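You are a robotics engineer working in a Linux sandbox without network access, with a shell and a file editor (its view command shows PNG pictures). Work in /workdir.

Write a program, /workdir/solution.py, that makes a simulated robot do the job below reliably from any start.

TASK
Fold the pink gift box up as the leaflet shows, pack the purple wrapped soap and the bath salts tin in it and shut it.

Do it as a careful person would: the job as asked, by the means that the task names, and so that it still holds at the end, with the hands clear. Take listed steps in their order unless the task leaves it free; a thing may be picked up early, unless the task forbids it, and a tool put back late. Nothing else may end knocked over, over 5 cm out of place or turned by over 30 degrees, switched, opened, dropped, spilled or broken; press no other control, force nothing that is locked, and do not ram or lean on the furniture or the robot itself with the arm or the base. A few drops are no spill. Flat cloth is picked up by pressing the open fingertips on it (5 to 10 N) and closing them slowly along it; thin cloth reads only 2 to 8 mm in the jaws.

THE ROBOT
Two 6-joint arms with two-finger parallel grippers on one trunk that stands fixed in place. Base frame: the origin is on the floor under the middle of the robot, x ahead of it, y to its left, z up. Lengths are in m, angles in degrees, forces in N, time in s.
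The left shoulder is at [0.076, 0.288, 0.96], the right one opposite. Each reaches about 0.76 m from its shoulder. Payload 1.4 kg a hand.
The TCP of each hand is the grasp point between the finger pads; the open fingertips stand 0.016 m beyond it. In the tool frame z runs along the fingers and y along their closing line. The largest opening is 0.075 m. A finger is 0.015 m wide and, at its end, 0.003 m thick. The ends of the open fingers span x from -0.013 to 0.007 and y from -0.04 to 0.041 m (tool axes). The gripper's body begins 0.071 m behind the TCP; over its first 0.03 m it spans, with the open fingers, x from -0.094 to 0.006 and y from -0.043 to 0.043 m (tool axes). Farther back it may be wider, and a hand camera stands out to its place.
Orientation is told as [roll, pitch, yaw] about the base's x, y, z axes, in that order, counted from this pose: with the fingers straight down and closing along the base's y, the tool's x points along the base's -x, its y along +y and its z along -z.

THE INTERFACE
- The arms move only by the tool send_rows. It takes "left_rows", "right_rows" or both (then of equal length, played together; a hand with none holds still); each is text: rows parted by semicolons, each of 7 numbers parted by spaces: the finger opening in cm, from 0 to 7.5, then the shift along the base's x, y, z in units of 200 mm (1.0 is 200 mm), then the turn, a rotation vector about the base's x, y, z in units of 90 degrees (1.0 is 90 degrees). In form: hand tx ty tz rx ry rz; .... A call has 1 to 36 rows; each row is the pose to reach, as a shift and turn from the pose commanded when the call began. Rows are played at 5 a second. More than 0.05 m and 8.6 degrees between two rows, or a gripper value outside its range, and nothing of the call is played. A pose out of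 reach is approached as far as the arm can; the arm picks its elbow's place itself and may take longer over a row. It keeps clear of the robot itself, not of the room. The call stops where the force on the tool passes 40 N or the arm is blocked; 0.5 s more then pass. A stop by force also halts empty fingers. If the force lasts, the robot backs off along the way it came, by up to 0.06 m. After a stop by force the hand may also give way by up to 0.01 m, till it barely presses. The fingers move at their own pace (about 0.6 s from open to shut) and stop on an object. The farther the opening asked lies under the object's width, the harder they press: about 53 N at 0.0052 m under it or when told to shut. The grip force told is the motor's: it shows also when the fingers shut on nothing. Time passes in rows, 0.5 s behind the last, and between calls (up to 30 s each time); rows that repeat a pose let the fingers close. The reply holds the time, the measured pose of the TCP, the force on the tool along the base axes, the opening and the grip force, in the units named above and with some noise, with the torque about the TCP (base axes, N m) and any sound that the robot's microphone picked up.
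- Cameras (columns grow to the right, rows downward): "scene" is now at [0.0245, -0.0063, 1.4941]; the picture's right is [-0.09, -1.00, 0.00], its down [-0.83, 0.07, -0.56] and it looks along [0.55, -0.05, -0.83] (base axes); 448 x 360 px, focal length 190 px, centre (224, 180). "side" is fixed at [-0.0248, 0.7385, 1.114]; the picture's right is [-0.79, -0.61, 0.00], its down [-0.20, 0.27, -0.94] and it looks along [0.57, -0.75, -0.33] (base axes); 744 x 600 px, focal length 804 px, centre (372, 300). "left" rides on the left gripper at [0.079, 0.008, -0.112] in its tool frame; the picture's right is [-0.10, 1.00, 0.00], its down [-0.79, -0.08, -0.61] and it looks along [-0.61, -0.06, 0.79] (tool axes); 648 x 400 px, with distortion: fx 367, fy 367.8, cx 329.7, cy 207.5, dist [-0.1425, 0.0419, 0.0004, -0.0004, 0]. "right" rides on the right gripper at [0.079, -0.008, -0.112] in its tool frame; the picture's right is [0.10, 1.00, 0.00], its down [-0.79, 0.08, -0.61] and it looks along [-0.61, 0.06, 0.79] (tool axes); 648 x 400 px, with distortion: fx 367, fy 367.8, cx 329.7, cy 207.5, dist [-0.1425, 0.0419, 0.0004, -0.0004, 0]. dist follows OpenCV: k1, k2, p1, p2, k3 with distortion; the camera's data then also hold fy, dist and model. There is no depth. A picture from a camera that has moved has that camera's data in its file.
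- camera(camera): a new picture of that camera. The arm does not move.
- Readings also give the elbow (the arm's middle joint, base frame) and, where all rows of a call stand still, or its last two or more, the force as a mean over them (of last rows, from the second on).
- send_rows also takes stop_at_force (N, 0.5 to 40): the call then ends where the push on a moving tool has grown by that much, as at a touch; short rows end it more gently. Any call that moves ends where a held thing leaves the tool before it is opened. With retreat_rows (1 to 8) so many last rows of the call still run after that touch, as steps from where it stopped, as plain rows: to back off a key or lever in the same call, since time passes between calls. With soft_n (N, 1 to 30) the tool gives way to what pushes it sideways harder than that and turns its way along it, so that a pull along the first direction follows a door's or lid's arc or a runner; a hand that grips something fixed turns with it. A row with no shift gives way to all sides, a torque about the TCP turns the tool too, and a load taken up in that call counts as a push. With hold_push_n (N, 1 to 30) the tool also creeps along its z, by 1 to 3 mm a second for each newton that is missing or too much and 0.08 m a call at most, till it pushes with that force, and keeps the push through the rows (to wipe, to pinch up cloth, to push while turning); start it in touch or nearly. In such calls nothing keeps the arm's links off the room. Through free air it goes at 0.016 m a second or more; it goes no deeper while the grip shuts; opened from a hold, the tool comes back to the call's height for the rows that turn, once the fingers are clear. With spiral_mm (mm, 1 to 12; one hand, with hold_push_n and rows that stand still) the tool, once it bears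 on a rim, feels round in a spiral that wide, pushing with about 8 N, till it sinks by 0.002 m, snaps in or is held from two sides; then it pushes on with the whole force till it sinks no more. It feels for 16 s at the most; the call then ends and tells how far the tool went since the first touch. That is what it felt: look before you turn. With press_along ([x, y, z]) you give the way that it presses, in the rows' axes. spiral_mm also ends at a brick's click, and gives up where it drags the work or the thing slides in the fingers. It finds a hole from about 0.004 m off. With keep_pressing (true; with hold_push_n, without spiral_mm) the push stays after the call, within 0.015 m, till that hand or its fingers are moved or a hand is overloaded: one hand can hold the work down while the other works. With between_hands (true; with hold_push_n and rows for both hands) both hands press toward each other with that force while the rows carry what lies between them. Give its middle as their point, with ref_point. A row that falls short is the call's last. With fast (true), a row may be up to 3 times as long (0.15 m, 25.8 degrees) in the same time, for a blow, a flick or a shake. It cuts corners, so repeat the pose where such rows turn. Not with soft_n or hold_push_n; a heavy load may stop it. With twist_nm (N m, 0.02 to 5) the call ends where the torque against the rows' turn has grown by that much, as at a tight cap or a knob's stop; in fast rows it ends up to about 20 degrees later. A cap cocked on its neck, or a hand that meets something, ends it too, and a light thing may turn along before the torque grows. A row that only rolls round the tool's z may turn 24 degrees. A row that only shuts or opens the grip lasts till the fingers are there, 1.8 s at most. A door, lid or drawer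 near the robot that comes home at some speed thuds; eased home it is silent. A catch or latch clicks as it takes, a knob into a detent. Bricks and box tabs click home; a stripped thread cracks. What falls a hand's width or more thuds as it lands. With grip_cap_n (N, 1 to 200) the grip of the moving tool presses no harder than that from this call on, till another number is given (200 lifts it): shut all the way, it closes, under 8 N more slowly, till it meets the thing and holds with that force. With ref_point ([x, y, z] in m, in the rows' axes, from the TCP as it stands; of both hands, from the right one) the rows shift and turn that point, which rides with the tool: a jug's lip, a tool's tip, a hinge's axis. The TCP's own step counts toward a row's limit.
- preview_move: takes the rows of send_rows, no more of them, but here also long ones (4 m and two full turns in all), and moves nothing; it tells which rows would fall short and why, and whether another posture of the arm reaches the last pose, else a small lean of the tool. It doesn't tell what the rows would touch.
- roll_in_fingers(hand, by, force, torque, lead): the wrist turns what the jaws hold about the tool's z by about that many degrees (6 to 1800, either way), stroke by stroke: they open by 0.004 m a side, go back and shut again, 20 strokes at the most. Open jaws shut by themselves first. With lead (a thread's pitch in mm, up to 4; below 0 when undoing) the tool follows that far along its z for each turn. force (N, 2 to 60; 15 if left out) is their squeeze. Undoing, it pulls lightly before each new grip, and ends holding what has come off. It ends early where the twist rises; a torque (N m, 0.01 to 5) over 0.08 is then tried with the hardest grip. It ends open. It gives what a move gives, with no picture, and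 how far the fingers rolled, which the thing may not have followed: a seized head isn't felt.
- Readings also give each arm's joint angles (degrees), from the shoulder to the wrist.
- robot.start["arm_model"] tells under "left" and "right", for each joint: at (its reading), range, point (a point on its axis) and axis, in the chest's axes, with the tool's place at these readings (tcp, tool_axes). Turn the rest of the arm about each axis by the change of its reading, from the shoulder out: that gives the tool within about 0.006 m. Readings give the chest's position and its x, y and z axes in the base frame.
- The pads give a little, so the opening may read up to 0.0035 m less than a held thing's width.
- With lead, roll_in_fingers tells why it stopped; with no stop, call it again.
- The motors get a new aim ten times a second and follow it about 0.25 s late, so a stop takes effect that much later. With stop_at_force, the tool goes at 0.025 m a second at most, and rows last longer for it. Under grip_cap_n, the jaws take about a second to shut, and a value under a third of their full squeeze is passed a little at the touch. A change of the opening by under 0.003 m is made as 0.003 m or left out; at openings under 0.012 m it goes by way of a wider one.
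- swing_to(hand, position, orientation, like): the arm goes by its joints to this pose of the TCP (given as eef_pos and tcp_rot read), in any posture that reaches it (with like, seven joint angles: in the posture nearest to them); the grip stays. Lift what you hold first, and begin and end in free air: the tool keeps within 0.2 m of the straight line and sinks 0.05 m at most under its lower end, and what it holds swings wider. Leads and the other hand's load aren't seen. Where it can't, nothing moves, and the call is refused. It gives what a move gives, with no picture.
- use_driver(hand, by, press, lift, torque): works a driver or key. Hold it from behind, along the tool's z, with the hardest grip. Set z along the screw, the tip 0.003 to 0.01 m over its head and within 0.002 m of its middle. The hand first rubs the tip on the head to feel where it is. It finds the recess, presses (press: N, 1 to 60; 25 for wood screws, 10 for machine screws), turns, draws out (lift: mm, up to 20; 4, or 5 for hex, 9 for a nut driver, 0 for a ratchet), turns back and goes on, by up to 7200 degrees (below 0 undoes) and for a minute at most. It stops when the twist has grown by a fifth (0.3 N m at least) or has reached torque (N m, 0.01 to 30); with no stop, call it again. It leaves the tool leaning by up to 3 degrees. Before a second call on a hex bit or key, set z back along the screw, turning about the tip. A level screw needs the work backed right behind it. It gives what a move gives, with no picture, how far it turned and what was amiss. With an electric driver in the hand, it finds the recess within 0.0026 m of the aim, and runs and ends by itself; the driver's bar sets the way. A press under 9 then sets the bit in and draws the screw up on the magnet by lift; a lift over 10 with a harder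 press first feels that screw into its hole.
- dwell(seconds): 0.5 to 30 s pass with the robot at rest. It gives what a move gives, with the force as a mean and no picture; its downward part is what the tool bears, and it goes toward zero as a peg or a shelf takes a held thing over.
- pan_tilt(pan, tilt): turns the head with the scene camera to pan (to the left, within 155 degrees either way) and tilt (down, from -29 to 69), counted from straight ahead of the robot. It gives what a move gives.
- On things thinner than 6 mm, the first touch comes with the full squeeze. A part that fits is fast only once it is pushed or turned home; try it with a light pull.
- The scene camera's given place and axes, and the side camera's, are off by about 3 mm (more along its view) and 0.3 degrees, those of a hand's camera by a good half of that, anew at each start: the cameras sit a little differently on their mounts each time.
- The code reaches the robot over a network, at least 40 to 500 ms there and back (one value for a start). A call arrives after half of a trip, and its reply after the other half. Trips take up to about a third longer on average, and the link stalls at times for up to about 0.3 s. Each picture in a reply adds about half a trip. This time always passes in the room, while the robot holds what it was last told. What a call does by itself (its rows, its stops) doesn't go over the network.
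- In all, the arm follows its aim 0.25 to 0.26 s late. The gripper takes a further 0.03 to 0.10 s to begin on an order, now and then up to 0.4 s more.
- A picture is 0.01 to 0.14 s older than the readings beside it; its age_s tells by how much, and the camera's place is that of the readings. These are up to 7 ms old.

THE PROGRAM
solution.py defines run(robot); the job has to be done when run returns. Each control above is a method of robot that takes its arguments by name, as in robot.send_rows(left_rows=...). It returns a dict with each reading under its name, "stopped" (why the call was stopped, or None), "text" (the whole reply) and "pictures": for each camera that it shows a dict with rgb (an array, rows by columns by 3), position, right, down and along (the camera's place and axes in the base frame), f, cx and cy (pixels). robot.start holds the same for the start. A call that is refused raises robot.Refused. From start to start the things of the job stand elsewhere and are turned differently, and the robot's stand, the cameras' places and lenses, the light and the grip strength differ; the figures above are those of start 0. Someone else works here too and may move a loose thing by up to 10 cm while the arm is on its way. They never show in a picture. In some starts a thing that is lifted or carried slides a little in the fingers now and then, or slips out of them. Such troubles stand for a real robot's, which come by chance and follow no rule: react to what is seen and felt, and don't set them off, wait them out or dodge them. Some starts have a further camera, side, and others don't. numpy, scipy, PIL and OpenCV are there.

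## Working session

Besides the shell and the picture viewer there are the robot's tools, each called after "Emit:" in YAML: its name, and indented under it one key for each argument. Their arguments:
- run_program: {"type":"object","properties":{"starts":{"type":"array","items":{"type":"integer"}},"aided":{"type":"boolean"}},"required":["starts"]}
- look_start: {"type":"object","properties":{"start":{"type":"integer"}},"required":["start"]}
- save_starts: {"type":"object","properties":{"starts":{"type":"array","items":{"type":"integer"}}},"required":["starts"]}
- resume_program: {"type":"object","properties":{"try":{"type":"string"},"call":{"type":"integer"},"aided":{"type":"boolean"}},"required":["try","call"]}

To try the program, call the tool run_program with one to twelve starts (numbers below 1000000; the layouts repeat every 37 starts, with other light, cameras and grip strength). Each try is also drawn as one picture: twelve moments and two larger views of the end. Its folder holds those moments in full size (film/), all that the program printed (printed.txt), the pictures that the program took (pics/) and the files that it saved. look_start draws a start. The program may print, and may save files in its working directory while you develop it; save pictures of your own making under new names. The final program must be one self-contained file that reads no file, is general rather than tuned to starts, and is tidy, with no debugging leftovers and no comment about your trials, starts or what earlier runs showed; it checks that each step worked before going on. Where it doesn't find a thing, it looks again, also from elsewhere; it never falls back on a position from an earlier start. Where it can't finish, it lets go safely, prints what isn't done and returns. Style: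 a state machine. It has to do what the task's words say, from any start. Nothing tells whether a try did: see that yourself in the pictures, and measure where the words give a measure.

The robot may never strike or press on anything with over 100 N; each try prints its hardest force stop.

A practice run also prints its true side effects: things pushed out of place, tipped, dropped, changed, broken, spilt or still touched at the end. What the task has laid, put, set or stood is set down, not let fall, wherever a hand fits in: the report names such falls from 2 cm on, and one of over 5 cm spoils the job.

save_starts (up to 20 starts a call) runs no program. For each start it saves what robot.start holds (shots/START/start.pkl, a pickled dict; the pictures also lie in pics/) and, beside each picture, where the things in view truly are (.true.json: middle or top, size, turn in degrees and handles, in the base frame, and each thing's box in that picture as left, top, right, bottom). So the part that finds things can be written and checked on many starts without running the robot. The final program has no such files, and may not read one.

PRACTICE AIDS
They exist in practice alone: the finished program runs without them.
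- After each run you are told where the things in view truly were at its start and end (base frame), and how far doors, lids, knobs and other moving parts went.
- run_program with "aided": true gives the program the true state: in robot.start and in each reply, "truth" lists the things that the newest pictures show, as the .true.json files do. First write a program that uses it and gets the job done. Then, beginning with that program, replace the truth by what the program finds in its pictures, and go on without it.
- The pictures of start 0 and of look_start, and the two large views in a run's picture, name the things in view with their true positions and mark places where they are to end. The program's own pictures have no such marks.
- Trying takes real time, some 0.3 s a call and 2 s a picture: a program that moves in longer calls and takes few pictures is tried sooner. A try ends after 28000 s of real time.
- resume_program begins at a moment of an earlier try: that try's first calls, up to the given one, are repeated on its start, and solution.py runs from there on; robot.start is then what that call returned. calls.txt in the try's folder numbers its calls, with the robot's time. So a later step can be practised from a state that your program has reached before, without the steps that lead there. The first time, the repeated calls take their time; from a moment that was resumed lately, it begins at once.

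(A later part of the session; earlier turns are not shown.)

```bash
cd /workdir; sed -n 216,350p dev/ops.py; for e in 23 25 28 29 37 45; do echo "## e$e"; cat dev/e$e.py; done
```

```text
def rim(name, step=9):
    p = np.array(PANELS[name][3], float)
    pts = np.vstack([np.linspace(a, b, int(np.hypot(*(b - a)) / step) + 2)[1:] for a, b in zip(p, np.roll(p, -1, 0))]); return np.c_[pts, np.zeros(len(pts))] / 1000
RIM = {k: rim(k) for k in PANELS}
def box_room(T, w, B, A, touch=(), skip=()):
    names = [k for k in PANELS if k not in skip]; F = {k: B @ folded(k, A) for k in names}
    Pn = np.vstack([apply(F[k], RIM[k]) for k in names]); soft = np.concatenate([[k in touch] * len(RIM[k]) for k in names])
    Q = (Pn - T[:, None, :3, 3]) @ T[:, :3, :3]
    need = lambda z, soft: np.where(soft, np.interp(z, (-0.06, -0.015, 0.0), (0.005, -0.002, -0.008)), np.interp(z, (-0.06, 0), (0.007, 0.002)))
    room = ((hand_gap(Q, w) - 0.0015 - need(Q[..., 2], soft)) / 0.006).min(1)
    H = hand_points(w); W = place(T, H)
    for k in names:
        if 'wing' not in k: v = PANELS[k][3]; room = np.minimum(room, ((slab_gap(slab(F[k], np.r_[np.min(v, 0), -1.5] / 1000, np.r_[np.max(v, 0), 1.5] / 1000), W) - need(H[:, 2], k in touch)) / 0.006).min(1))
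    return room
POSTURES = [(lean, turn(np.radians(lean) * np.array([-np.sin(az), np.cos(az), 0])) @ turn(EZ * roll) @ DOWN) for lean in (0, 14, 28, 40, 52) for az in np.arange(16 if lean else 1) * np.pi / 8 for roll in np.arange(12) * np.pi / 6]
def spot(B, A, name, x, y, off=0): return apply(B @ folded(name, A), np.array([x, y, -4.5 - off]) / 1000)
def pushes(b, keys, B, touch, hands=HANDS, spins=None, keep=40, skip=()):
    """keys: (angles, tip). spins: per key rotation vector of the hand."""
    out = []; lean = np.array([p[0] for p in POSTURES]); R0 = np.array([p[1] for p in POSTURES])
    for h in hands:
        for spin in spins or [np.zeros((len(keys), 3))]:
            T = np.tile(np.eye(4), (len(keys), len(R0), 1, 1))
            for i, (A, p) in enumerate(keys): T[i, :, :3, :3] = turn(spin[i]) @ R0; T[i, :, :3, 3] = p - T[i, :, :3, :3] @ TIP
            room = np.min([b.real[h].margin(t) for t in T], 0) / 10; ok = np.flatnonzero(room > 0)
            for i, (A, p) in enumerate(keys):
                if len(ok): room[ok] = np.minimum(room[ok], b.quality(h, T[i, ok], 0.0)); ok = ok[room[ok] > 0]
                if len(ok): room[ok] = np.minimum(room[ok], box_room(T[i, ok], 0.0, B, {**b.A, **A}, touch, skip)); ok = ok[room[ok] > 0]
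            out += [dict(h=h, poses=list(T[:, j]), lean=lean[j], room=room[j], score=min(room[j], 1) + 0.05 * min(room[j], 3) - lean[j] / 300) for j in ok]
    return sorted(out, key=lambda o: -o['score']) or [dict(h='left', room=-1, score=-9)]
def servo(b, goals, tol=0.002, n=6, gain=0.1, most=8):
    """Corrects the pushes until the tips are at their aims."""
    for i in range(n):
        e = {h: apply(b.aim[h], TIP) - apply(b.true(h), TIP) for h in goals}
        if max(np.linalg.norm(v) for v in e.values()) < tol: break
        b.move({h: [dict(push=np.clip(b.push[h] + 1000 * gain * e[h], -most, most))] for h in goals}, quiet=True)
def flap_keys(b, B):
    a0 = b.A.get('lid flap', 30); As = [{'back wall': 66 * t, 'lid': 46 * t, 'lid flap': a0 + 6 * (t > 0)} for t in np.linspace(0, 1, 6)]
    p0 = apply(B, np.array([0, 255.6 + 42.4 * np.cos(np.radians(a0)) - 12, 5]) / 1000); d = B[:3, 1] * 0.03
    return [({}, p0 + d + EZ * 0.05), ({}, p0 + d), ({}, p0)] + [(A, spot(B, A, 'lid flap', 0, 255.6 + 20)) for A in As[1:]]
def wall_keys(b, B, x):
    a0, l0 = b.A['back wall'], b.A.get('lid', 0); As = [{'back wall': a, 'lid': l0 + 8 * (a - a0) / 50} for a in np.linspace(a0, 91, 5)]; p = spot(B, As[0], 'lid', x, 137, 10)
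    return [({}, p + B[:3, 0] * np.sign(x) * 0.06 + EZ * 0.02), ({}, p)] + [(A, spot(B, A, 'lid', x, 137)) for A in As]
def front_holds(b, B):
    opts = product(h=HANDS, flip=(1, -1), tau=(-40, -20, 0, 20, 40), y=(-40, 0, 40))
    for o in opts:
        T = hand(b.Hs('front wall', B), 90, o['tau'], o['flip'], (-3.3, o['y'], 25)); o.update(poses=[back_off(T, 50), T], cost=abs(o['tau']) / 200)
    return b.rank(opts, 0.03, b.others(family('front wall') | {'left front ear', 'right front ear'}, B))
def tips_back(b, B=None, y=46, r=28):
    B = b.B if B is None else B; opts = product(name=SIDES, h=HANDS, flip=(1, -1), first=(-20, -10, 0), last=(35, 45))
    for o in opts:
        H = b.Hs(o['name'], B); back = np.sign(H[:3, 1] @ B[:3, 1]); T = hand(H, 90, o['first'] * back, o['flip'], polar(r, 90, y * back)); p = apply(inv(B) @ T, (0, 0, 0.006))
        def at(a, T=T, p=p, o=o):
            R = turn(-B[:3, 0] * np.radians(min(1, a / 40) * (o['last'] - o['first']))) @ T[:3, :3]
            return frame(R, apply(rolled(B, a, 0), p) - R @ (0, 0, 0.006))
        o.update(path=at, poses=[back_off(T, 45), *map(at, (0, 20, 40, 65, 90))], cost=(o['first'] + 20) / 200)
        o['clear'] = min(box_room(at(a)[None], 0.004, rolled(B, a, 0), {**b.A, 'back wall': a, 'left back ear': 85, 'right back ear': 85}, skip=(o['name'], o['name'].split()[0] + ' back ear') + WINGS)[0] for a in (0, 40, 90))
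        o['cost'] += max(0, 1 - o['clear'])
    return b.rank(opts, 0.02)
def rolled(B, a, slide):
    K = B @ crease('back wall'); return frame(p=-B[:3, 1] * slide * np.sin(np.radians(a))) @ K @ bend(-a) @ inv(K) @ B
def roll_backs(b, B=None, top=90):
    B = b.B if B is None else B; opts = product(h=HANDS, flip=(1, -1), tau=(-45, -30, -15, 0, 15, 30, 45), slide=(0, 0.08, 0.16))
    for o in opts:
        G = inv(B) @ hand(b.Hs('front wall', B), 90, o['tau'], o['flip'], (-3.3, 0, 18)); T = B @ G
        o.update(G=G, poses=[back_off(T, 45), *[rolled(B, a, o['slide']) @ G for a in np.linspace(0, top, 5)]], cost=abs(o['tau']) / 150 + o['slide'])
    return b.rank(opts, 0.02)
def touches(b, keys, touch, hands=HANDS, spins=None, skip=()):
    """keys: (box pose, angles, tip). spins: per key rotation vector of the hand."""
    out = []; lean = np.array([p[0] for p in POSTURES]); R0 = np.array([p[1] for p in POSTURES])
    for h in hands:
        for spin in spins or [np.zeros((len(keys), 3))]:
            T = np.tile(np.eye(4), (len(keys), len(R0), 1, 1))
            for i, (B, A, p) in enumerate(keys): T[i, :, :3, :3] = turn(spin[i]) @ R0; T[i, :, :3, 3] = p - T[i, :, :3, :3] @ TIP
            room = np.min([b.real[h].margin(t) for t in T], 0) / 10; ok = np.flatnonzero(room > 0)
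            for i, (B, A, p) in enumerate(keys):
                if len(ok): room[ok] = np.minimum(room[ok], b.quality(h, T[i, ok], 0.0)); ok = ok[room[ok] > 0]
                if len(ok): room[ok] = np.minimum(room[ok], box_room(T[i, ok], 0.0, B, {**b.A, **A}, touch, skip)); ok = ok[room[ok] > 0]
            out += [dict(h=h, poses=list(T[:, j]), lean=lean[j], room=room[j], score=min(room[j], 1) + 0.05 * min(room[j], 3) - lean[j] / 300) for j in ok]
    return sorted(out, key=lambda o: -o['score']) or [dict(h='left', room=-1, score=-9)]
def roll_plan(b, B):
    aa = np.linspace(0, 90, 7); key = lambda a, off=0: (rolled(B, a, 0), {'back wall': a}, spot(rolled(B, a, 0), b.A, 'front wall', 0, -71.5 - 36, off))
    ws = touches(b, [key(0, 25)] + [key(a) for a in aa], ('front wall', 'wall top'), spins=[np.outer(np.r_[0, aa], -B[:3, 0]) * np.radians(0.4)])
    if ws[0]['room'] < 0.3: return -9, None, None
    p = apply(B, (0, 0.2, 0.0015)); hs = touches(b, [(B, {}, p + EZ * 0.07), (rolled(B, 90, 0), {'back wall': 90}, p)], ('lid',), hands=[OTHER[ws[0]['h']]])
    return b.pair(hs, ws, 0.0)
def set_down(b):
    opts = product(name=SIDES, h=HANDS, flip=(1, -1), lean=(-40, -30, -20, -10), y=(-10, 10))
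    for o in opts:
        G = lambda B: hand(b.Hs(o['name'], B), 90, o['lean'] * np.sign(b.Hs(o['name'], B)[:3, 1] @ B[:3, 1]), o['flip'], polar(32, 90, o['y']))
        Ts = [G(rolled(b.F, a, 0)) for a in np.linspace(b.tilt, 0, 5)]; o.update(poses=[back_off(Ts[0], 45), *Ts, back_off(Ts[-1], 45)], cost=abs(o['lean'] + 20) / 200)
        o['cost'] += max(0, 1 - min(box_room(T[None], 0.025, B, b.A, skip=(o['name'],))[0] for T, B in ((Ts[0], b.B), (Ts[-1], b.F))))
    o = b.rank(opts, 0.025)[0]; P('== set down', brief(o)); h = o['h']; assert o['room'] > 0
    b.park(OTHER[h]); b.grab(o, 0.025); b.go(h, *o['poses'][2:-1], astep=3, hold=1); b.drop(h, 0.025); b.B = b.F; b.rebox()
def packs(b, B, name, width, spot_, yaws, ends):
    t = b.truth[name]; c = np.array(t['centre']); opts = product(h=HANDS, yaw=yaws(np.radians(t['yaw'])), end=ends, lean=(0, -6, 6, -12, 12))
    for o in opts:
        R = turn(EZ * o['yaw']) @ DOWN; L = turn(R[:, 0] * np.radians(o['lean'])) @ R; T = frame(L, c + EZ * (-0.007 + width / 2 * abs(np.sin(np.radians(o['lean'])))) - L @ TIP)
        G = inv(T) @ frame(L @ R.T @ turn(EZ * o['yaw']), c); U = B @ frame(turn(EZ * o['end']), (*spot_, 0.0015 + t['size'][2] / 2 + 0.001)) @ inv(G); up = frame(p=EZ * 0.07)
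        o.update(poses=[frame(p=EZ * 0.04) @ back_off(T, 20), T, up @ back_off(T, 20), up @ U, U], cost=abs(o['lean']) / 30)
    b.things, keep = b.things[:1], b.things; o = b.rank(opts, width + 0.012)[0]; b.things = keep; return o
def pack(b, name, width, *a):
    o = packs(b, b.B, name, width, *a); P('== pack', name, brief(o)); h = o['h']; assert o['room'] > 0; ps = o['poses']
    b.park(OTHER[h]); b.at[h] = TIP; b.transit(h, ps[0], 0.07); b.go(h, ps[1], step=0.012, hold=1); b.settle(h); b.go(h, dict(grip=0.0), hold=6, grip_cap_n=15 if 'soap' in name else 40); P(b.wrench(h))
    b.go(h, ps[2], step=0.015); b.transit(h, ps[3]); P(b.wrench(h)); b.go(h, ps[4], step=0.01, hold=1); b.show([h]); b.go(h, dict(grip=width + 0.01), hold=3, grip_cap_n=200); b.go(h, ps[3]); P(b.look('packed'), b.truth[name])
def close_plan(b, B):
    w0, l0, f0 = (b.A[k] for k in ('back wall', 'lid', 'lid flap')); S = lambda w, l, f=f0: {'back wall': w, 'lid': l, 'lid flap': f}
    corner = lambda A, d: apply(B @ folded('lid', A), (0, 0.2556, -0.0015)) + B[:3, :3] @ [0, d, -0.015]
    on = lambda A, y: (B, A, spot(B, A, 'lid', 0, 122.7 + y)); A0, A1 = S(w0, l0), S((w0 + 72) / 2, (l0 + 18) / 2)
    lid = [(B, A0, corner(A0, 0.035)), (B, A0, corner(A0, 0.006)), (B, A1, corner(A1, 0.006)), on(S(72, 18), 110), on(S(86, 22), 70), on(S(91, 30), 34), on(S(91, 47), 34), on(S(91, 63), 34), on(S(91, 75, 106), 34)]
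    at = lambda A, off=0: (B, A, spot(B, A, 'lid flap', 0, 255.6 + (26 if A['lid'] > 70 else 33), off)); p = lambda y, z: apply(B, (0, y / 1000, z / 1000)); A2 = S(90, 63)
    flap = [(B, A0, p(-100, 60)), (B, A2, p(-77, 42)), (B, A2, p(-112, 55)), (B, A2, p(-105, 110)), at(A2, 8), at(A2), at(S(90, 63, 85)), at(S(90, 64, 114)), at(S(90, 71, 112)), at(S(90, 75, 107))]
    ws = touches(b, flap, ('lid flap', 'front wall', 'wall top'))
    if ws[0]['room'] < 0.2: return -9, None, None
    hs = touches(b, lid, ('lid', 'lid flap'), hands=[OTHER[ws[0]['h']]])
    return b.pair(hs, ws, 0.0)
def shut_plan(b, B):
    w0, l0, f0 = (b.A[k] for k in ('back wall', 'lid', 'lid flap')); S = lambda w, l, f=f0: {'back wall': w, 'lid': l, 'lid flap': f}
    corner = lambda A, d: apply(B @ folded('lid', A), (0, 0.2556, -0.0015)) + B[:3, :3] @ [0, d, -0.015]
    on = lambda A, y: (B, A, spot(B, A, 'lid', 0, 122.7 + y)); A0, A1 = S(w0, l0), S((w0 + 72) / 2, (l0 + 18) / 2)
    lid = [(B, A0, corner(A0, 0.035)), (B, A0, corner(A0, 0.006)), (B, A1, corner(A1, 0.006))] + [on(S(w, l), 110) for w, l in ((72, 18), (84, 28), (90, 40), (90, 52), (90, 63), (90, 72), (90, 80), (90, 90))]
    return touches(b, lid, ('lid', 'lid flap'))[0]
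def shut(b):
    a = shut_plan(b, b.B); P('==', brief(a)); g = a['h']; L = a['poses']
    b.at[g] = TIP; B = b.B; Y = B[:3, 1]
    def note(s): b.show([g]); P(s, b.look(s))
    b.transit(g, L[0], 0.0); b.go(g, L[1], step=0.01)
    for i, push in ((2, -0.5 * Y), (3, -Y), (4, -Y), (5, -Y - 0.5 * EZ), (6, -Y - EZ), (7, -Y - EZ), (8, -Y - 1.5 * EZ), (9, -Y - 2 * EZ), (10, -Y - 3 * EZ)):
        b.go(g, dict(T=L[i], push=push), step=0.008, hold=1); note(f'L{i}')
    b.go(g, dict(push=-15 * EZ), hold=2); note('press'); b.call('dwell', seconds=20)
    b.go(g, dict(push=0 * EZ), frame(p=EZ * 0.06) @ b.aim[g], step=0.01); note('free'); b.park(g); b.call('dwell', seconds=30); note('end')
ITEMS = [('purple wrapped soap', 0.052, (-0.028, 0.005), lambda a: (a, a + np.pi), (np.pi / 2, -np.pi / 2)), ('bath salts tin', 0.056, (0.036, 0.005), lambda a: np.arange(12) * np.pi / 6, (0, np.pi))]
## e23
def ear(b, n, top=145):
    a, o = with_holder(b, lambda B: b.rolls(n, 38, 3, top, B), [OTHER[n.split()[0]] + ' side'], 0.02)
    h = o['h']; b.park(h); b.grab(a); b.grab(o, 0.024); b.G = o['G']; P('held', b.look('held'))
    b.swing(h, o['H'], o['top'], push=0 * EZ); P('top', b.look('top'), b.wrench(h))
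    b.call('dwell', seconds=10)
    b.swing(h, o['H'], o['top'] * 0.55, push=0 * EZ); b.drop(h, 0.02); b.drop(a['h']); b.rebox(); guess(b, n, o['top'] * 0.55)
def work(robot):
    b = begin(robot); guess(b, 'left side', 78)
    fold_flap(b, 'right side', 51.2, (-40, 0, 40))
    for n in ('left front ear', 'right back ear', 'left back ear', 'right front ear'): ear(b, n)
## e25
def work(robot):
    b = begin(robot)
    a, o = with_holder(b, b.fronts, ['right side'], 0.055, upright=True, tilt=('back wall', 10)); h, g = o['h'], a['h']; T = a['poses'][-1]
    b.park(h); b.grab(a); b.go(g, dict(T=T, push=-2 * EZ), step=0.005); P('held', b.look('held')); B0, T0 = b.B, b.true(g)
    b.transit(h, front_pose(o, 150, 60, 55, 0), 0.0)
    K = b.Hs('back wall'); b.go(g, K @ bend(-10) @ inv(K) @ T, astep=3, hold=1); P('tilted', b.look())
    b.at[h] = TIP
    def follow():
        M = b.true(g) @ inv(T0) @ B0; o['H'] = b.Hs('front wall', flat(M[0, 3], M[1, 3], np.arctan2(M[1, 0], M[0, 0]))); P('follow', fm(apply(inv(B0), M[:3, 3]) * 1000))
    row = lambda x, z, phi, w, F: dict(T=front_pose(o, x, z, phi, w), grip=w / 1000, push=o['H'][:3, :3] @ [np.real(F), 0, np.imag(F)])
    tip = lambda: b.at_now(h, o['H'], TIP + [0, o['flip'] * (b.last[h + '_grip_width'] / 2 + 0.0015), 0]).round(1)
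    b.go(h, *[row(*k) for k in FRONT[:3]], step=0.012); P('under', tip(), b.look())
    b.go(g, T, dict(push=-10 * EZ), astep=3); P('flat', b.look()); follow()
    for i, j in ((3, 9), (9, 12), (12, 15)):
        b.go(h, *[row(*k) for k in FRONT[i:j]], step=0.008, hold=1); P(j, np.round(FRONT[j - 1][:2]), tip(), b.look(f'k{j}'), b.wrench(h))
    follow(); down = 6
    for x, z, phi, w, F in FRONT[15:19]:
        for i in range(6):
            b.go(h, row(x, z, phi, min(55, w + 8), -1j * down), step=0.008, hold=1); P(np.round((x, z)), down, tip(), b.look(), b.wrench(h))
            if tip()[2] < z + 4: break
            down += 3
        b.look('k')
    b.go(h, row(-10, 16, 90, 7, -1j * down), step=0.004); P('in', tip(), b.look('in'), b.wrench(h))
    b.go(h, dict(grip=0.0, push=0 * EZ), hold=4); P('shut', tip(), b.look('shut'), b.wrench(h)); b.call('dwell', seconds=2)
    b.drop(h, 0.03); P('free', b.look('free')); b.drop(g); b.rebox(); b.look('end')
## e28
def fine(b): b.shoot('side'); return ' '.join(f"{k}={b.truth[k]['now']:.1f}" for k in ('front wall', 'wall top', 'inner wall', 'left side', 'right side'))
def work(robot):
    b = begin(robot); H = b.Hs('front wall')
    opts = product(h=HANDS, flip=(1, -1), tau=(-30, -15, 0, 15, 30), y=(-20, 0, 20))
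    for o in opts:
        p = lambda z: hand(H, 90, o['tau'], o['flip'], (-4, o['y'], z)); o.update(poses=[p(90), p(60), p(12)], cost=abs(o['tau']) / 100 + abs(o['y']) / 300)
    o = b.rank(opts, 0.03)[0]; P(brief(o)); h = o['h']
    b.transit(h, o['poses'][0], 0.03); b.go(h, o['poses'][1], o['poses'][2], hold=1, step=0.012); b.settle(h)
    for f in (4, 7, 10, 15, 25, 60):
        b.go(h, dict(grip=0.0), hold=10, grip_cap_n=f); P(f, b.at_now(h, H, TIP).round(1), fine(b), b.wrench(h), b.last[h + '_grip_force'])
        b.go(h, dict(push=-10 * EZ), hold=2); P('  down', b.at_now(h, H, TIP).round(1), fine(b), b.wrench(h))
        b.go(h, dict(push=0 * EZ), dict(grip=0.02), hold=3); P('  open', fine(b))
    b.go(h, o['poses'][0]); P(b.look('free'))
## e29
def fine(b): b.shoot('side'); return ' '.join(f"{k}={b.truth[k]['now']:.1f}" for k in ('front wall', 'wall top', 'inner wall', 'left side', 'right side'))
def work(robot):
    b = begin(robot); H = b.Hs('front wall')
    opts = product(h=HANDS, flip=(1, -1), tau=(-30, -15, 0, 15, 30), y=(-20, 0, 20))
    for o in opts:
        p = lambda z: hand(H, 90, o['tau'], o['flip'], (-5, o['y'], z)); o.update(poses=[p(90), p(60), p(54)], cost=abs(o['tau']) / 100 + abs(o['y']) / 300)
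    o = b.rank(opts, 0.0)[0]; P(brief(o)); h = o['h']
    b.transit(h, o['poses'][0], 0.0); b.go(h, o['poses'][1], hold=1); b.settle(h); b.go(h, o['poses'][2], step=0.003)
    for f in (5, 10, 15, 20, 26):
        b.go(h, dict(push=-f * EZ), hold=2); P(f, b.at_now(h, H, TIP).round(1), fine(b), b.wrench(h))
    b.go(h, dict(push=0 * EZ), o['poses'][0]); P(fine(b)); b.park(h); b.call('dwell', seconds=10); P(fine(b))
## e37
def work(robot):
    b = begin(robot)
    b.arrange(lambda B: roll_plan(b, B)[0], 1.4); sc, a, o = roll_plan(b, b.B); P('==', sc, brief(a), brief(o)); g, h = a['h'], o['h']
    b.park(h); press(b, a, 15); b.at[h] = TIP
    b.transit(h, o['poses'][0], 0.0); aa = np.linspace(0, 90, 7)
    for T, al in zip(o['poses'][1:], aa):
        b.go(h, dict(T=T, push=rolled(b.B, al, 0)[:3, 1] * (3 + 5 * al / 90)), hold=1, step=0.01); b.show([h]); P(al, b.look(str(al)), b.wrench(h))
    b.call('dwell', seconds=15); P('held', b.look('held'))
    b.go(h, *[dict(T=T, push=0 * EZ) for T in o['poses'][-2:3:-1]], step=0.01); P(b.look('back'))
    b.go(h, frame(p=-rolled(b.B, 45, 0)[:3, 1] * 0.03) @ b.aim[h]); unpress(b, a); P('free', b.look('free')); b.call('dwell', seconds=5); P(b.look('later'), b.truth['pink gift box'])
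## e45
def plan(b, B):
    w0, l0, f0 = (b.A[k] for k in ('back wall', 'lid', 'lid flap')); S = lambda w, l, f=f0: {'back wall': w, 'lid': l, 'lid flap': f}
    corner = lambda A, d: apply(B @ folded('lid', A), (0, 0.2556, -0.0015)) + B[:3, :3] @ [0, d, -0.015]
    on = lambda w, l, y, lean=35: (S(w, l), spot(B, S(w, l), 'lid', 0, 122.7 + y, -2), lean); A0, A1 = S(w0, l0), S((w0 + 72) / 2, (l0 + 18) / 2)
    keys = [(A0, corner(A0, 0.04), 35), (A0, corner(A0, 0.01), 35), (A1, corner(A1, 0.008), 35), on(72, 18, 110), on(84, 28, 92), on(90, 40, 72), on(90, 52, 65), on(90, 63, 64), on(90, 72, 65, 30), on(90, 80, 66, 26), on(90, 90, 66, 21)]
    H = B @ crease('back wall'); hs = product(h=HANDS, flip=(1, -1), tau=(-30, -15, 0, 15, 30))
    for o in hs:
        o['all'] = [hand(H, 90 - lean, o['tau'], o['flip'], apply(inv(H), p) * 1000, TIP + [0, o['flip'] * 0.039, 0]) for A, p, lean in keys]
        o.update(poses=o['all'][::-1][:3] + o['all'][:9], cost=abs(o['tau']) / 150 + max(0, 0.5 - min(box_room(T[None], 0.075, B, {**b.A, **k[0]}, ('lid', 'lid flap', 'back wall'), ('left back ear', 'right back ear'))[0] for T, k in zip(o['all'], keys))))
    hs = b.rank(hs, 0.075)
    at = lambda A, off=0: (B, A, spot(B, A, 'lid flap', 0, 255.6 + 29, off))
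    p = lambda y, z: apply(B, (0, y / 1000, z / 1000)); A2 = S(90, 63)
    ws = touches(b, [(B, A0, p(-100, 60)), (B, A2, p(-77, 42)), (B, A2, p(-112, 55)), (B, A2, p(-110, 105)), at(S(90, 63), 6), at(S(90, 63, 85)), at(S(90, 63, 114)), at(S(90, 72, 110))], ('lid flap', 'front wall', 'wall top', 'inner wall'))
    return b.pair(hs, ws, 0.0)
def work(robot):
    b = begin(robot)
    for k in SIDES: b.A.setdefault(k, 89)
    b.arrange(lambda B: plan(b, B)[0], 1.3)
    sc, a, o = plan(b, b.B); L, F = a.pop('all'), o['poses']; P('==', sc, brief(a), brief(o)); g, h = a['h'], o['h']; f0 = b.A['lid flap']
    b.at[h] = TIP; front, rear = (TIP + [0, m * a['flip'] * 0.0375, 0] for m in (1, -1)); b.at[g] = front; B = b.B; Y = B[:3, 1]
    def note(s): b.show([g, h]); P(s, b.look(s), fm(b.at_now(g, B, front)), fm(b.at_now(g, B, rear)))
    b.transit(h, F[0], 0.0); b.go(h, F[1], step=0.01); b.transit(g, L[0], 0.075); b.go(g, L[1], step=0.01)
    for i, push in ((2, -0.5 * Y), (3, -Y), (4, -1.5 * Y), (5, -2 * Y - 0.5 * EZ), (6, -1.5 * Y - EZ), (7, -Y - 1.5 * EZ)): b.go(g, dict(T=L[i], push=push), step=0.008, hold=1); note(f'L{i}')
    b.A.update({'back wall': 90, 'lid': 63}); b.go(g, dict(push=-1.5 * EZ)); b.go(h, *F[2:5], step=0.012); note('ready'); b.at[g] = rear
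    S = lambda l, f: {'back wall': 90, 'lid': l, 'lid flap': f}; put = lambda T, p: frame(T[:3, :3], p - T[:3, :3] @ TIP); extra = {g: np.zeros(3), h: np.zeros(3)}
    for l, f, T in [(63, f, L[7]) for f in np.linspace(f0, 114, 5)[1:]] + [(72, 112, L[8])]:
        A = S(l, f); n = (B @ folded('lid flap', A))[:3, 2] * 0.0036 * (f - f0) / 0.029 * 0.8
        goal = {h: (put(F[0], spot(B, A, 'lid flap', 0, 255.6 + 29)), n), g: (T, -Y * (0.5 + 0.8 * (n @ Y)) - 1.5 * EZ)}
        for i in range(3):
            b.move({k: [dict(T=T, push=p + extra[k])] for k, (T, p) in goal.items()}, step=0.004, quiet=True)
            e = {k: apply(b.aim[k], TIP) - apply(b.true(k), TIP) for k in goal}
            if max(np.linalg.norm(v) for v in e.values()) < 0.003: break
            for k in goal: extra[k] = np.clip(extra[k] + e[k] * [120, 120, 300], -4, 4)
        note(f'{l} {f:.0f}')
    b.at[g] = front; b.go(g, dict(T=L[9], push=b.push[g] - 6 * EZ), step=0.004, hold=1); note('in')
    b.move({h: [dict(push=0 * EZ), frame(p=-Y * 0.02) @ b.aim[h]], g: [dict(push=-Y - 6 * EZ)]}, step=0.01, quiet=True); note('off')
    b.go(g, dict(T=L[10], push=-Y - 12 * EZ), step=0.004, hold=2); note('press'); b.park(h); b.call('dwell', seconds=20)
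    b.go(g, dict(push=0 * EZ), back_off(b.aim[g], 50), step=0.01); note('free'); b.park(g); b.call('dwell', seconds=30); note('end')
```

```bash
cd /workdir; cat dev/flatfit.py dev/t5.py dev/dry.py dev/mk.sh dev/out.sh dev/top.py dev/sheet.py; ls shots/1 shots/1/pics; ls runs | tail -5; du -sh runs shots; df -h . | tail -1
```

```text
HALF = np.array([(0,-177.5),(28,-177.5),(28.5,-180),(60.5,-180),(61,-177.5),(76,-177.5),(78,-129.3),(78.5,-122.6),(81.5,-122.6),(81.5,-68.2),
  (84.3,-68.2),(84.3,-126.5),(121,-126.5),(131.3,-106.5),(131.3,-68.2),(132.7,-68.2),(132.7,68.2),(131.3,68.2),(131.3,106),(121,126.5),(84.3,126.5),(84.3,68.2),
  (81,68.2),(81,122.7),(77.1,122.7),(77.1,128.5),(86,131),(96,140),(105,151),(113,163),(120.5,176),(120.5,233),(77.1,248),(77.1,255.6),(72,255.6),(61,298),(0,298)]) / 1000
SLOT = np.array([(26.5,-66.5),(26.5,-61.5),(62.5,-61.5),(62.5,-66.5)]) / 1000
def edge_points(half=None, slot=None, step=0.005):
    half = HALF if half is None else half; slot = SLOT if slot is None else slot
    segs = list(zip(half[:-1], half[1:])) + list(zip(slot, np.roll(slot, -1, 0)))
    P, N, I = [], [], []
    for i, (a, b) in enumerate(segs):
        L = np.linalg.norm(b - a)
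        if L < 0.008: continue
        d = (b - a) / L
        for t in np.linspace(0.003, L - 0.003, max(2, int(L / step))):
            for m in (1, -1):
                p = a + d * t
                P.append([m * p[0], p[1], 0.0015]); N.append([m * d[1], -d[0], 0]); I.append(i)
    return np.array(P), np.array(N), np.array(I)
EP, EN, EI = edge_points()
def find_edges(pic, img, uv, n, reach):
    t = np.arange(-reach - 3, reach + 3.01, 0.5)
    tan = n[:, ::-1] * [1, -1]
    prof = sum(pic.sample(img, uv[:, None] + k * tan[:, None] + t[None, :, None] * n[:, None]) for k in (-1, 0, 1)) / 3
    g = prof[:, :-2] - prof[:, 2:]
    inner = np.minimum(prof[:, :-8], prof[:, 1:-7])
    g = g[:, 5:-5]; inner = inner[:, :g.shape[1]]; tt = t[6:-6]
    level = np.percentile(prof[:, 0], 70)
    sc = np.minimum(g / level, 0.25 + 0.1 * g / level) * np.clip((inner / level - 0.55) / 0.2, 0, 1) * np.exp(-0.5 * (tt / (0.9 * reach)) ** 2)
    j = np.clip(sc.argmax(1), 1, len(tt) - 2); r = np.arange(len(j))
    for _ in range(2):
        j = np.clip(j + (g[r, j + 1] > g[r, j]).astype(int) - (g[r, j - 1] > g[r, j]), 1, len(tt) - 2)
    a, b, c = g[r, j - 1], g[r, j], g[r, j + 1]
    off = tt[j] + 0.5 * np.clip(0.5 * (a - c) / np.minimum(a - 2 * b + c, -1e-6), -1, 1)
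    return off, sc[r, j] > 0.04
def fit_flat(pic, C, reaches=(24, 16, 10, 6, 4, 3, 3), prior=(0.02, 0.1)):
    """C: blank in camera's frame."""
    img = cv2.GaussianBlur(pic.rgb[..., 2].astype(np.float32), (0, 0), 0.7)
    C0 = C.copy()
    for reach in reaches:
        P = apply(C, EP); uv = pic.project(P)
        tan = pic.project(apply(C, EP + 1e-3 * np.cross(EZ, EN))) - uv
        n = tan[:, ::-1] * [1, -1]; n /= np.linalg.norm(n, axis=1)[:, None] + 1e-12
        n *= np.sign(np.sum(n * (pic.project(apply(C, EP + 1e-3 * EN)) - uv), 1))[:, None]
        vis = pic.inside(uv, 4) & (P[:, 2] > 0.03)
        off, ok = find_edges(pic, img, uv[vis], n[vis], reach)
        idx = np.flatnonzero(vis)[ok]; tgt = (uv[vis] + off[:, None] * n[vis])[ok]; n = n[idx]
        for it in range(5):
            P = apply(C, EP[idx]); u = pic.project(P); r = np.sum((tgt - u) * n, 1)
            G = np.stack([np.sum((pic.project(P + 1e-5 * e) - u) * n, 1) / 1e-5 for e in np.eye(3)], 1)
            J = np.c_[G, np.cross(P, G)]
            sig = max(0.4, reach / 6 * (2 if it < 2 else 1))
            w = 1 / (1 + (r / sig) ** 2) ** (1 if it < 2 else 2) / (sig * 3) ** 2
            D = C @ inv(C0); e0 = np.r_[D[:3, 3], rotvec(D[:3, :3])]
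            Lm = np.diag(1 / np.repeat(prior, 3) ** 2)
            H = J.T @ (J * w[:, None]) + Lm
            d = np.linalg.solve(H, J.T @ (w * r) - Lm @ e0)
            C = frame(turn(d[3:]), d[:3]) @ C
    good = np.abs(r) < 1.0
    return C, dict(n=int(good.sum()), of=int(vis.sum()), rms=float(np.sqrt(np.mean(r[good] ** 2))), idx=idx[good], tgt=tgt[good], H=H)
def draw_flat(pic, C, info=None, z=2):
    im = cv2.resize(pic.rgb[..., ::-1], None, fx=z, fy=z, interpolation=cv2.INTER_CUBIC)
    for u in pic.project(apply(C, EP)): cv2.circle(im, tuple(int(x) for x in (u + 0.5) * z), 1, (255, 0, 0), -1)
    if info:
        for u in info['tgt']: cv2.circle(im, tuple(int(x) for x in (u + 0.5) * z), 1, (0, 160, 0), -1)
    return im
exec(open('dev/t3.py').read().split('for key,obs')[0]); exec(open('dev/flatfit.py').read())
log=pickle.load(open('runs/012_start0/log.pkl','rb'))
for key,obs in data.items():
    ch=mk(obs[0]['ch']); obs=[o for o in obs if o['n']>100]
    for o in obs: o['q'],_=ch.ik(o['tool'],o['q'])
    Mm=obs[0]['M']
    def res(x,raw=False):
        out=[]
        for o in obs:
            T=ch.fk(o['q']+x[:6])@frame(turn(x[9:12]),x[6:9])
            Bx=o['B']@frame(turn(x[15:18]),x[12:15])
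            out.append(gap(T,Bx@inv(o['C'])@inv(Mm)))
        out=np.array(out)
        if raw: return out
        return np.r_[(out/np.repeat([0.0007,0.003],3)).ravel(),x[:6]/0.05,x[6:9]/0.002,x[9:12]/0.005,x[12:15]/0.02,x[15:18]/0.03]
    x=least_squares(res,np.zeros(18),loss='soft_l1').x; r=res(x,True)
    print(key,'rms',(r[:,:3].std(0)*1000).round(1),np.degrees(r[:,3:].std(0)).round(2),'dq',np.degrees(x[:6]).round(1),'mount',(x[6:9]*1000).round(1),np.degrees(x[9:12]).round(1),'blank',(x[12:15]*1000).round(1),np.degrees(x[15:18]).round(2))
    if key==(0,'left'):
        print(np.degrees([o['q'] for o in obs]).round(0))
        B=obs[0]['B']@frame(turn(x[15:18]),x[12:15])
        for name,k,r,cmd in log:
            if name=='camera' and k['camera']=='left':
                st=r['state']; T=frame(from_rpy(st['left_tcp_rot']),st['left_eef_pos']); q,_=ch.ik(T,np.radians(st['left_joint angles'])[ch.used])
                Tt=ch.fk(q+x[:6])@frame(turn(x[9:12]),x[6:9]); print(apply(inv(B)@Tt,[0,-.03,.016])*1000)
import sys, pickle, os, numpy as np
src = open('/workdir/solution.py').read()
os.makedirs('/tmp/dry', exist_ok=True); os.chdir('/tmp/dry')
g = {}; exec(compile(src, 'solution.py', 'exec'), g)
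import json
class Fake:
    def __init__(s, start):
        s.start = dict(start); s.st = {k: v for k, v in start.items() if k not in ('pictures',)}; s.pics = start['pictures']
        s.ch = {h: g['Chain'](g['ARM_MODEL'][h], np.array([0, 0, 0.96])) for h in g['HANDS']}
        s.T = {h: g['frame'](g['from_rpy'](start[h + '_tcp_rot']), start[h + '_eef_pos']) for h in g['HANDS']}
        s.q = {h: np.radians(start[h + '_joint angles'])[s.ch[h].used] for h in g['HANDS']}
        s.rows = 0
    def put(s, h, T):
        s.q[h], e = s.ch[h].ik(T, s.q[h]); s.T[h] = T
        s.st[h + '_eef_pos'] = T[:3, 3].tolist(); s.st[h + '_tcp_rot'] = g['to_rpy'](T[:3, :3]).tolist(); s.st[h + '_joint angles'] = np.insert(np.degrees(s.q[h]), 2, 0).tolist()
    def reply(s): return {**s.st, 'stopped': None, 'text': ''}
    def send_rows(s, left_rows=None, right_rows=None, **k):
        for h, rows in (('left', left_rows), ('right', right_rows)):
            if not rows: continue
            A = s.T[h]; Q = []
            for r in rows.split(';'):
                v = np.array(r.split(), float); T = g['frame'](g['turn'](v[4:] * np.pi / 2) @ A[:3, :3], A[:3, 3] + v[1:4] * 0.2)
                d = g['gap'](T, s.T[h])
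                if np.linalg.norm(d[:3]) > 0.05 or np.degrees(np.linalg.norm(d[3:])) > 8.6: g['P']('ROW TOO LONG', h, d)
                s.put(h, T); s.st[h + '_grip_width'] = v[0] / 100; s.rows += 1; Q.append(np.degrees(s.q[h]))
            if '-q' in sys.argv: g['P']('   q', h, Q[-1].round(0))
        return s.reply()
    def swing_to(s, hand, position, orientation, **k): s.put(hand, g['frame'](g['from_rpy'](orientation), position)); return s.reply()
    def dwell(s, **k): return s.reply()
    def pan_tilt(s, **k): return s.reply()
    def camera(s, camera): return dict(pictures={camera: s.pics[camera]}, text='', truth=s.st['truth'])
st = pickle.load(open('/workdir/shots/0/start.pkl', 'rb'))
tr = {}
for c in ('scene', 'side', 'left'):
    d = json.load(open(f'/workdir/shots/0/pics/000_{c}.true.json'))
    for t in (d if isinstance(d, list) else d['things']): tr[t['name']] = t
st['truth'] = list(tr.values())
if os.environ.get('FROM'):
    run, n = os.environ['FROM'].split(':'); log = pickle.load(open(f'/workdir/runs/{run}/log.pkl', 'rb'))
    for name, k, r, cmd in log[:int(n)]:
        for t in r.get('truth', []): tr[t['name']] = t
        if 'left_eef_pos' in r: st.update({a: b for a, b in r.items() if a not in ('pic', 'state')})
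    st['truth'] = list(tr.values())
f = Fake(st); g['run'](f); g['OUT'].close()
for l in open('out.txt'):
    if '-v' in sys.argv or 'UNREACH' in l or 'TOO LONG' in l or l.startswith('   q') or l.startswith('=='): print(l.rstrip()[:200])
print('rows', f.rows)
#!/bin/bash
cd /workdir; cat dev/base.py dev/armmodel.py dev/rob.py dev/box.py dev/body.py dev/prim.py dev/plan.py dev/ops.py dev/$1.py > solution.py; shift; python3 dev/dry.py "$@"
#!/bin/bash
cd /workdir; d=$(ls -d runs/* | tail -1); echo $d $(tail -1 $d/calls.txt); cat $d/out.txt | tail -n +3 | sed -E '/^#[0-9]+ \|/s/\| [a-z]+=.*//; s/(fw|iw|lfe|rfe|ls|rs|wt|lbe|rbe)=(8[89]|90) //g' | cut -c1-${1:-200}
exec(open('/workdir/dev/base.py').read()); import pickle, json, sys
ims=[]
S=3.0 # mm per px
xs=np.arange(0.85,0.05,-S/1000); ys=np.arange(0.65,-0.5,-S/1000)
X,Y=np.meshgrid(xs,ys,indexing='ij'); Pw=np.stack([X,Y,0*X+0.72],-1)
for k in map(int,sys.argv[1].split(',')):
    st=pickle.load(open(f'/workdir/shots/{k}/start.pkl','rb')); p=Picture(st['pictures']['scene'])
    uv=p.project(apply(inv(p.pose),Pw)); im=p.sample(p.rgb,uv)[...,::-1].copy()
    px=lambda x,y:(int((0.65-y)*1000/S),int((0.85-x)*1000/S))
    for y in (.3,-.3): cv2.circle(im,px(.06,y),int(510/S),(0,200,0),1)
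    for x in (.3,.4,.5,.6): cv2.line(im,px(x,.01),px(x,-.01),(0,0,255),1)
    cv2.putText(im,str(k),(5,25),0,0.9,(0,0,255),2); ims.append(im)
while len(ims)%4: ims.append(ims[0]*0)
cv2.imwrite('/workdir/view/a.png',np.vstack([np.hstack(ims[i:i+4]) for i in range(0,len(ims),4)]))
import sys,glob,cv2,numpy as np
d=sys.argv[1]; cols=int(sys.argv[2]) if len(sys.argv)>2 else 4; sel=sys.argv[3] if len(sys.argv)>3 else ''
fs=sorted(glob.glob(d+'/my_*.jpg'))
if sel:
    if sel[0].isdigit():
        keep=set()
        for p in sel.split(','):
            a=p.split('-'); keep|=set(range(int(a[0]),int(a[-1])+1))
        fs=[f for f in fs if int(f.split('my_')[1][:3]) in keep]
    else: fs=[f for f in fs if sel in f]
W=int(sys.argv[4]) if len(sys.argv)>4 else 1600
w=W//cols; h=int(w*0.66); ims=[]
for f in fs:
    im=cv2.imread(f)
    if 'side' in f:
        lab=im[:28,:300].copy(); im=im[109:].copy(); im[:28,:300]=lab
    im=((im/255.)**0.8*255).astype(np.uint8)
    ims.append(cv2.resize(im,(w,h),interpolation=cv2.INTER_AREA))
while len(ims)%cols: ims.append(ims[0]*0)
cv2.imwrite('/workdir/view/a.png',np.vstack([np.hstack(ims[i:i+cols]) for i in range(0,len(ims),cols)]))
shots/1:
pics
start.pkl

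shots/1/pics:
000_left.json
000_left.png
000_left.true.json
000_right.json
000_right.png
000_right.true.json
000_scene.json
000_scene.png
000_scene.true.json
000_side.json
000_side.png
000_side.true.json
058_start0
059_start0
060_start0
061_start0
062_start0
2.6G	runs
180M	shots
/dev/vda        252G  4.2G   77G   6% /
```

```bash
cd /workdir; python3 -c "
import json,pickle
d=pickle.load(open('shots/1/start.pkl','rb'))
print(d.keys())
print(d['text'][:3000])
print(d['arm_model'])
print({k:{a:b for a,b in v.items() if a!='rgb'} for k,v in d['pictures'].items()})
"; cat shots/1/pics/*scene*.true.json | head -c 3500
```

```text
dict_keys(['stopped', 'text', 'time', 'left_eef_pos', 'left_tcp_rot', 'left_force', 'left_wrist_torque', 'left_grip_width', 'left_grip_force', 'left_joint angles', 'left_elbow', 'right_eef_pos', 'right_tcp_rot', 'right_force', 'right_wrist_torque', 'right_grip_width', 'right_grip_force', 'right_joint angles', 'right_elbow', 'chest position', 'chest axes', 'head pan, tilt', 'pictures', 'arm_model'])
time: 0.0
left_eef_pos: [0.3607, 0.2247, 0.9329]
left_tcp_rot: [0.2, -0.5, 0.0]
left_force: [0.1, -0.3, 0.1]
left_wrist_torque: [-0.04, 0.01, 0.02]
left_grip_width: 0.0749
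left_grip_force: 0.0
left_joint angles: [12.5, 18.0, 0.0, 94.3, 67.3, 90.3, 12.4]
left_elbow: [0.1589, 0.2781, 1.2111]
right_eef_pos: [0.273, -0.4541, 1.0178]
right_tcp_rot: [-0.8, 0.0, -0.2]
right_force: [0.5, 0.1, 0.2]
right_wrist_torque: [-0.02, -0.01, -0.05]
right_grip_width: 0.0749
right_grip_force: 0.1
right_joint angles: [-30.6, 6.2, 0.0, 89.4, 84.0, 90.7, -30.4]
right_elbow: [0.1018, -0.325, 1.2221]
chest position: [-0.0, 0.0001, 0.9601]
chest axes: [[1.0, -0.0002, 0.0], [0.0002, 1.0, 0.0], [0.0, 0.0, 1.0]]
head pan, tilt: [3.5, 51.6]
{'left': {'at': [12.46, 17.99, 0.0, 94.31, 67.3, 90.31, 12.43], 'range': [[-148.0, 173.0], [-88.0, 118.0], [0.0, 0.0], [2.0, 175.0], [-88.0, 88.0], [2.0, 178.0], [-118.0, 118.0]], 'point': [[0.06, 0.3, -0.0409], [0.0795, 0.2957, 0.0], [0.0795, 0.2957, 0.0], [0.1591, 0.2781, 0.2511], [0.4027, 0.2242, 0.2137], [0.4418, 0.2156, 0.1399], [0.4035, 0.2243, 0.1044]], 'axis': [[0.0, 0.0, -1.0], [0.2158, 0.9764, 0.0], [0.0, 0.0, 0.0], [0.2158, 0.9764, 0.0], [0.2158, 0.9764, 0.0], [0.9764, -0.2158, 0.007], [-0.008, -0.0037, 1.0]], 'slides': [False, False, False, False, False, False, False], 'tcp': [0.3605, 0.2248, -0.027], 'tool_axes': [[-1.0, 0.0005, -0.008], [0.0005, 1.0, 0.0037], [0.008, 0.0037, -1.0]]}, 'right': {'at': [-30.58, 6.21, 0.0, 89.41, 84.01, 90.69, -30.36], 'range': [[-148.0, 173.0], [-88.0, 118.0], [0.0, 0.0], [2.0, 175.0], [-88.0, 88.0], [2.0, 178.0], [-118.0, 118.0]], 'point': [[0.06, -0.3, -0.0409], [0.0772, -0.3102, 0.0], [0.0772, -0.3102, 0.0], [0.1018, -0.3247, 0.2625], [0.3168, -0.4517, 0.2982], [0.3512, -0.4721, 0.2244], [0.3172, -0.4524, 0.1889]], 'axis': [[0.0, 0.0, 1.0], [0.5087, 0.8609, 0.0], [0.0, 0.0, 0.0], [0.5087, 0.8609, 0.0], [0.5087, 0.8609, 0.0], [-0.8609, 0.5087, -0.0065], [-0.0006, -0.0137, -0.9999]], 'slides':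 [False, False, False, False, False, False, False], 'tcp': [0.2731, -0.4541, 0.0579], 'tool_axes': [[-1.0, 0.0038, 0.0005], [0.0038, 0.9999, -0.0137], [-0.0006, -0.0137, -0.9999]]}}
{'scene': {'position': array([0.0294, 0.0046, 1.5   ]), 'right': array([ 0.0605, -0.9982,  0.    ]), 'down': array([-0.7818, -0.0474, -0.6217]), 'along': array([ 0.6206,  0.0376, -0.7832]), 'f': 213.2, 'cx': 224.0, 'cy': 180.0, 'age_s': 0.025}, 'right': {'position': array([ 0.1938, -0.4608,  1.131 ]), 'right': array([-0.0943,  0.9954, -0.0137]), 'down': array([0.7868, 0.083 , 0.6117]), 'along': array([ 0.61  ,  0.0468, -0.791 ]), 'f': 367.0, 'cx': 329.7, 'cy': 207.5, 'fy': 367.8, 'dist': array([-0.1425,  0.0419,  0.0004, -0.0004,  0.    ]), 'model': 'radial', 'age_s': 0.025}, 'left': {'position': array([0.2809, 0.2319, 1.0458]), 'right': array([0.0976, 0.9953, 0.0042]), 'down': array([ 0.7812, -0.0791,  0.6193]), 'along': array([ 0.6167, -0.0572, -0.7852]), 'f': 367.0, 'cx': 329.7, 'cy': 207.5, 'fy': 367.8, 'dist': array([-0.1425,  0.0419,  0.0004, -0.0004,  0.    ]), 'model': 'radial', 'age_s': 0.039}, 'side': {'position': array([-0.0276,  0.785 ,  1.1338]), 'right': array([-0.8508, -0.5255,  0.    ]), 'down': array([-0.1917,  0.3103, -0.9311]), 'along': array([ 0.4893, -0.7922, -0.3648]), 'f': 793.3, 'cx': 372.0, 'cy': 300.0, 'age_s': 0.109}}
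{"time_s": 0.0, "things": [{"name": "pink gift box", "centre": [0.469, 0.245, 0.721], "size": [0.163, 0.143, 0.003], "yaw": 168.0, "tilt": 0, "foot_top_z": [0.72, 0.723], "box": [147, 192, 195, 233]}, {"name": "purple wrapped soap", "centre": [0.505, -0.186, 0.734], "size": [0.084, 0.052, 0.02], "yaw": -75.0, "tilt": 0, "foot_top_z": [0.724, 0.744], "box": [265, 199, 289, 215]}, {"name": "pink gift box inside", "top": [0.469, 0.244, 0.723], "size": [0.136, 0.106], "yaw": 168.0}, {"name": "bath salts tin", "centre": [0.421, -0.202, 0.734], "size": [0.056, 0.056, 0.021], "yaw": -79.0, "tilt": 0, "foot_top_z": [0.724, 0.745], "box": [275, 218, 291, 233]}, {"name": "pink gift box right side", "centre": [0.364, 0.267, 0.721], "moves": "turns", "axis": [0.2, 0.98, 0.0], "pivot": [0.389, 0.262, 0.721], "now": -0.0, "shut_open": [90.0, 0.0], "box": [142, 225, 180, 245]}, {"name": "pink gift box right back ear", "centre": [0.345, 0.172, 0.721], "handles": [[0.345, 0.15, 0.721]], "moves": "turns", "axis": [-0.98, 0.2, 0.0], "pivot": [0.35, 0.2, 0.721], "now": 0.0, "shut_open": [90.0, 0.0], "box": [175, 234, 194, 247]}, {"name": "pink gift box back wall", "centre": [0.45, 0.15, 0.721], "moves": "turns", "axis": [-0.98, 0.2, 0.0], "pivot": [0.455, 0.175, 0.721], "now": -0.0, "shut_open": [90.0, 0.0], "box": [181, 199, 207, 236]}, {"name": "pink gift box right front ear", "centre": [0.384, 0.362, 0.721], "handles": [[0.393, 0.384, 0.721]], "moves": "turns", "axis": [0.98, -0.2, 0.0], "pivot": [0.377, 0.334, 0.721], "now": -0.0, "shut_open": [90.0, 0.0], "box": [129, 222, 147, 236]}, {"name": "pink gift box right lid wing", "centre": [0.336, 0.076, 0.721], "handles": [[0.319, 0.068, 0.721]], "moves": "turns", "axis": [0.2, 0.98, 0.0], "pivot": [0.356, 0.075, 0.721], "now": 0.0, "shut_open":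 [90.0, 0.0], "box": [195, 235, 226, 253]}, {"name": "pink gift box front wall", "centre": [0.489, 0.341, 0.721], "moves": "turns", "axis": [0.98, -0.2, 0.0], "pivot": [0.484, 0.316, 0.721], "now": -0.0, "shut_open": [90.0, 0.0], "box": [135, 194, 163, 224]}, {"name": "pink gift box lid", "centre": [0.431, 0.06, 0.721], "moves": "turns", "axis": [-0.98, 0.2, 0.0], "pivot": [0.445, 0.125, 0.721], "now": 0.0, "shut_open": [90.0, 0.0], "box": [194, 202, 237, 244]}, {"name": "pink gift box wall top", "centre": [0.494, 0.369, 0.721], "moves": "turns", "axis": [0.98, -0.2, 0.0], "pivot": [0.494, 0.365, 0.721], "now": -0.0, "shut_open": [90.0, 0.0]}, {"name": "pink gift box left side", "centre": [0.574, 0.224, 0.721], "moves": "turns", "axis": [-0.2, -0.98, 0.0], "pivot": [0.549, 0.229, 0.721], "now": -0.0, "shut_open": [90.0, 0.0], "box": [165, 184, 198, 198]}, {"name": "pink gift box left back ear", "centre": [0.555, 0.129, 0.721], "handles": [[0.54, 0.11, 0.721]], "moves": "turns", "axis": [-0.98, 0.2, 0.0], "pivot": [0.561, 0.157, 0.721], "now": 0.0, "shut_open": [90.0, 0.0], "box": [195, 190, 210, 201]}, {"name": "pink gift box inner wall", "centre": [0.5, 0.397, 0.721], "handles": [[0.504, 0.414, 0.721]], "moves": "turns", "axis": [0.98, -0.2, 0.0], "pivot": [0.495, 0.372, 0.721], "now": -0.0, "shut_open": [90.0, 0.0], "box": [124, 196, 148, 221]}, {"name": "pink gift box left front ear", "centre": [0.594, 0.319, 0.721], "handles": [[0.588, 0.344, 0.721]], "moves": "turns", "axis": [0.98, -0.2, 0.0], "pivot": [0.588, 0.291, 0.721], "now": -0.0, "shut_open": [90.0, 0.0]}]}
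```

```bash
cd /workdir; python3 -c "
import cv2,numpy as np
rows=[]
for k in (1,4,5):
    s=cv2.imread(f'shots/{k}/pics/000_scene.png'); l=cv2.imread(f'shots/{k}/pics/000_left.png'); r=cv2.imread(f'shots/{k}/pics/000_right.png')
    s=cv2.resize(s,(498,400)); rows.append(np.hstack([s,l,r]))
cv2.imwrite('view/a.png',np.vstack(rows))"
```

```text
(no output)
```

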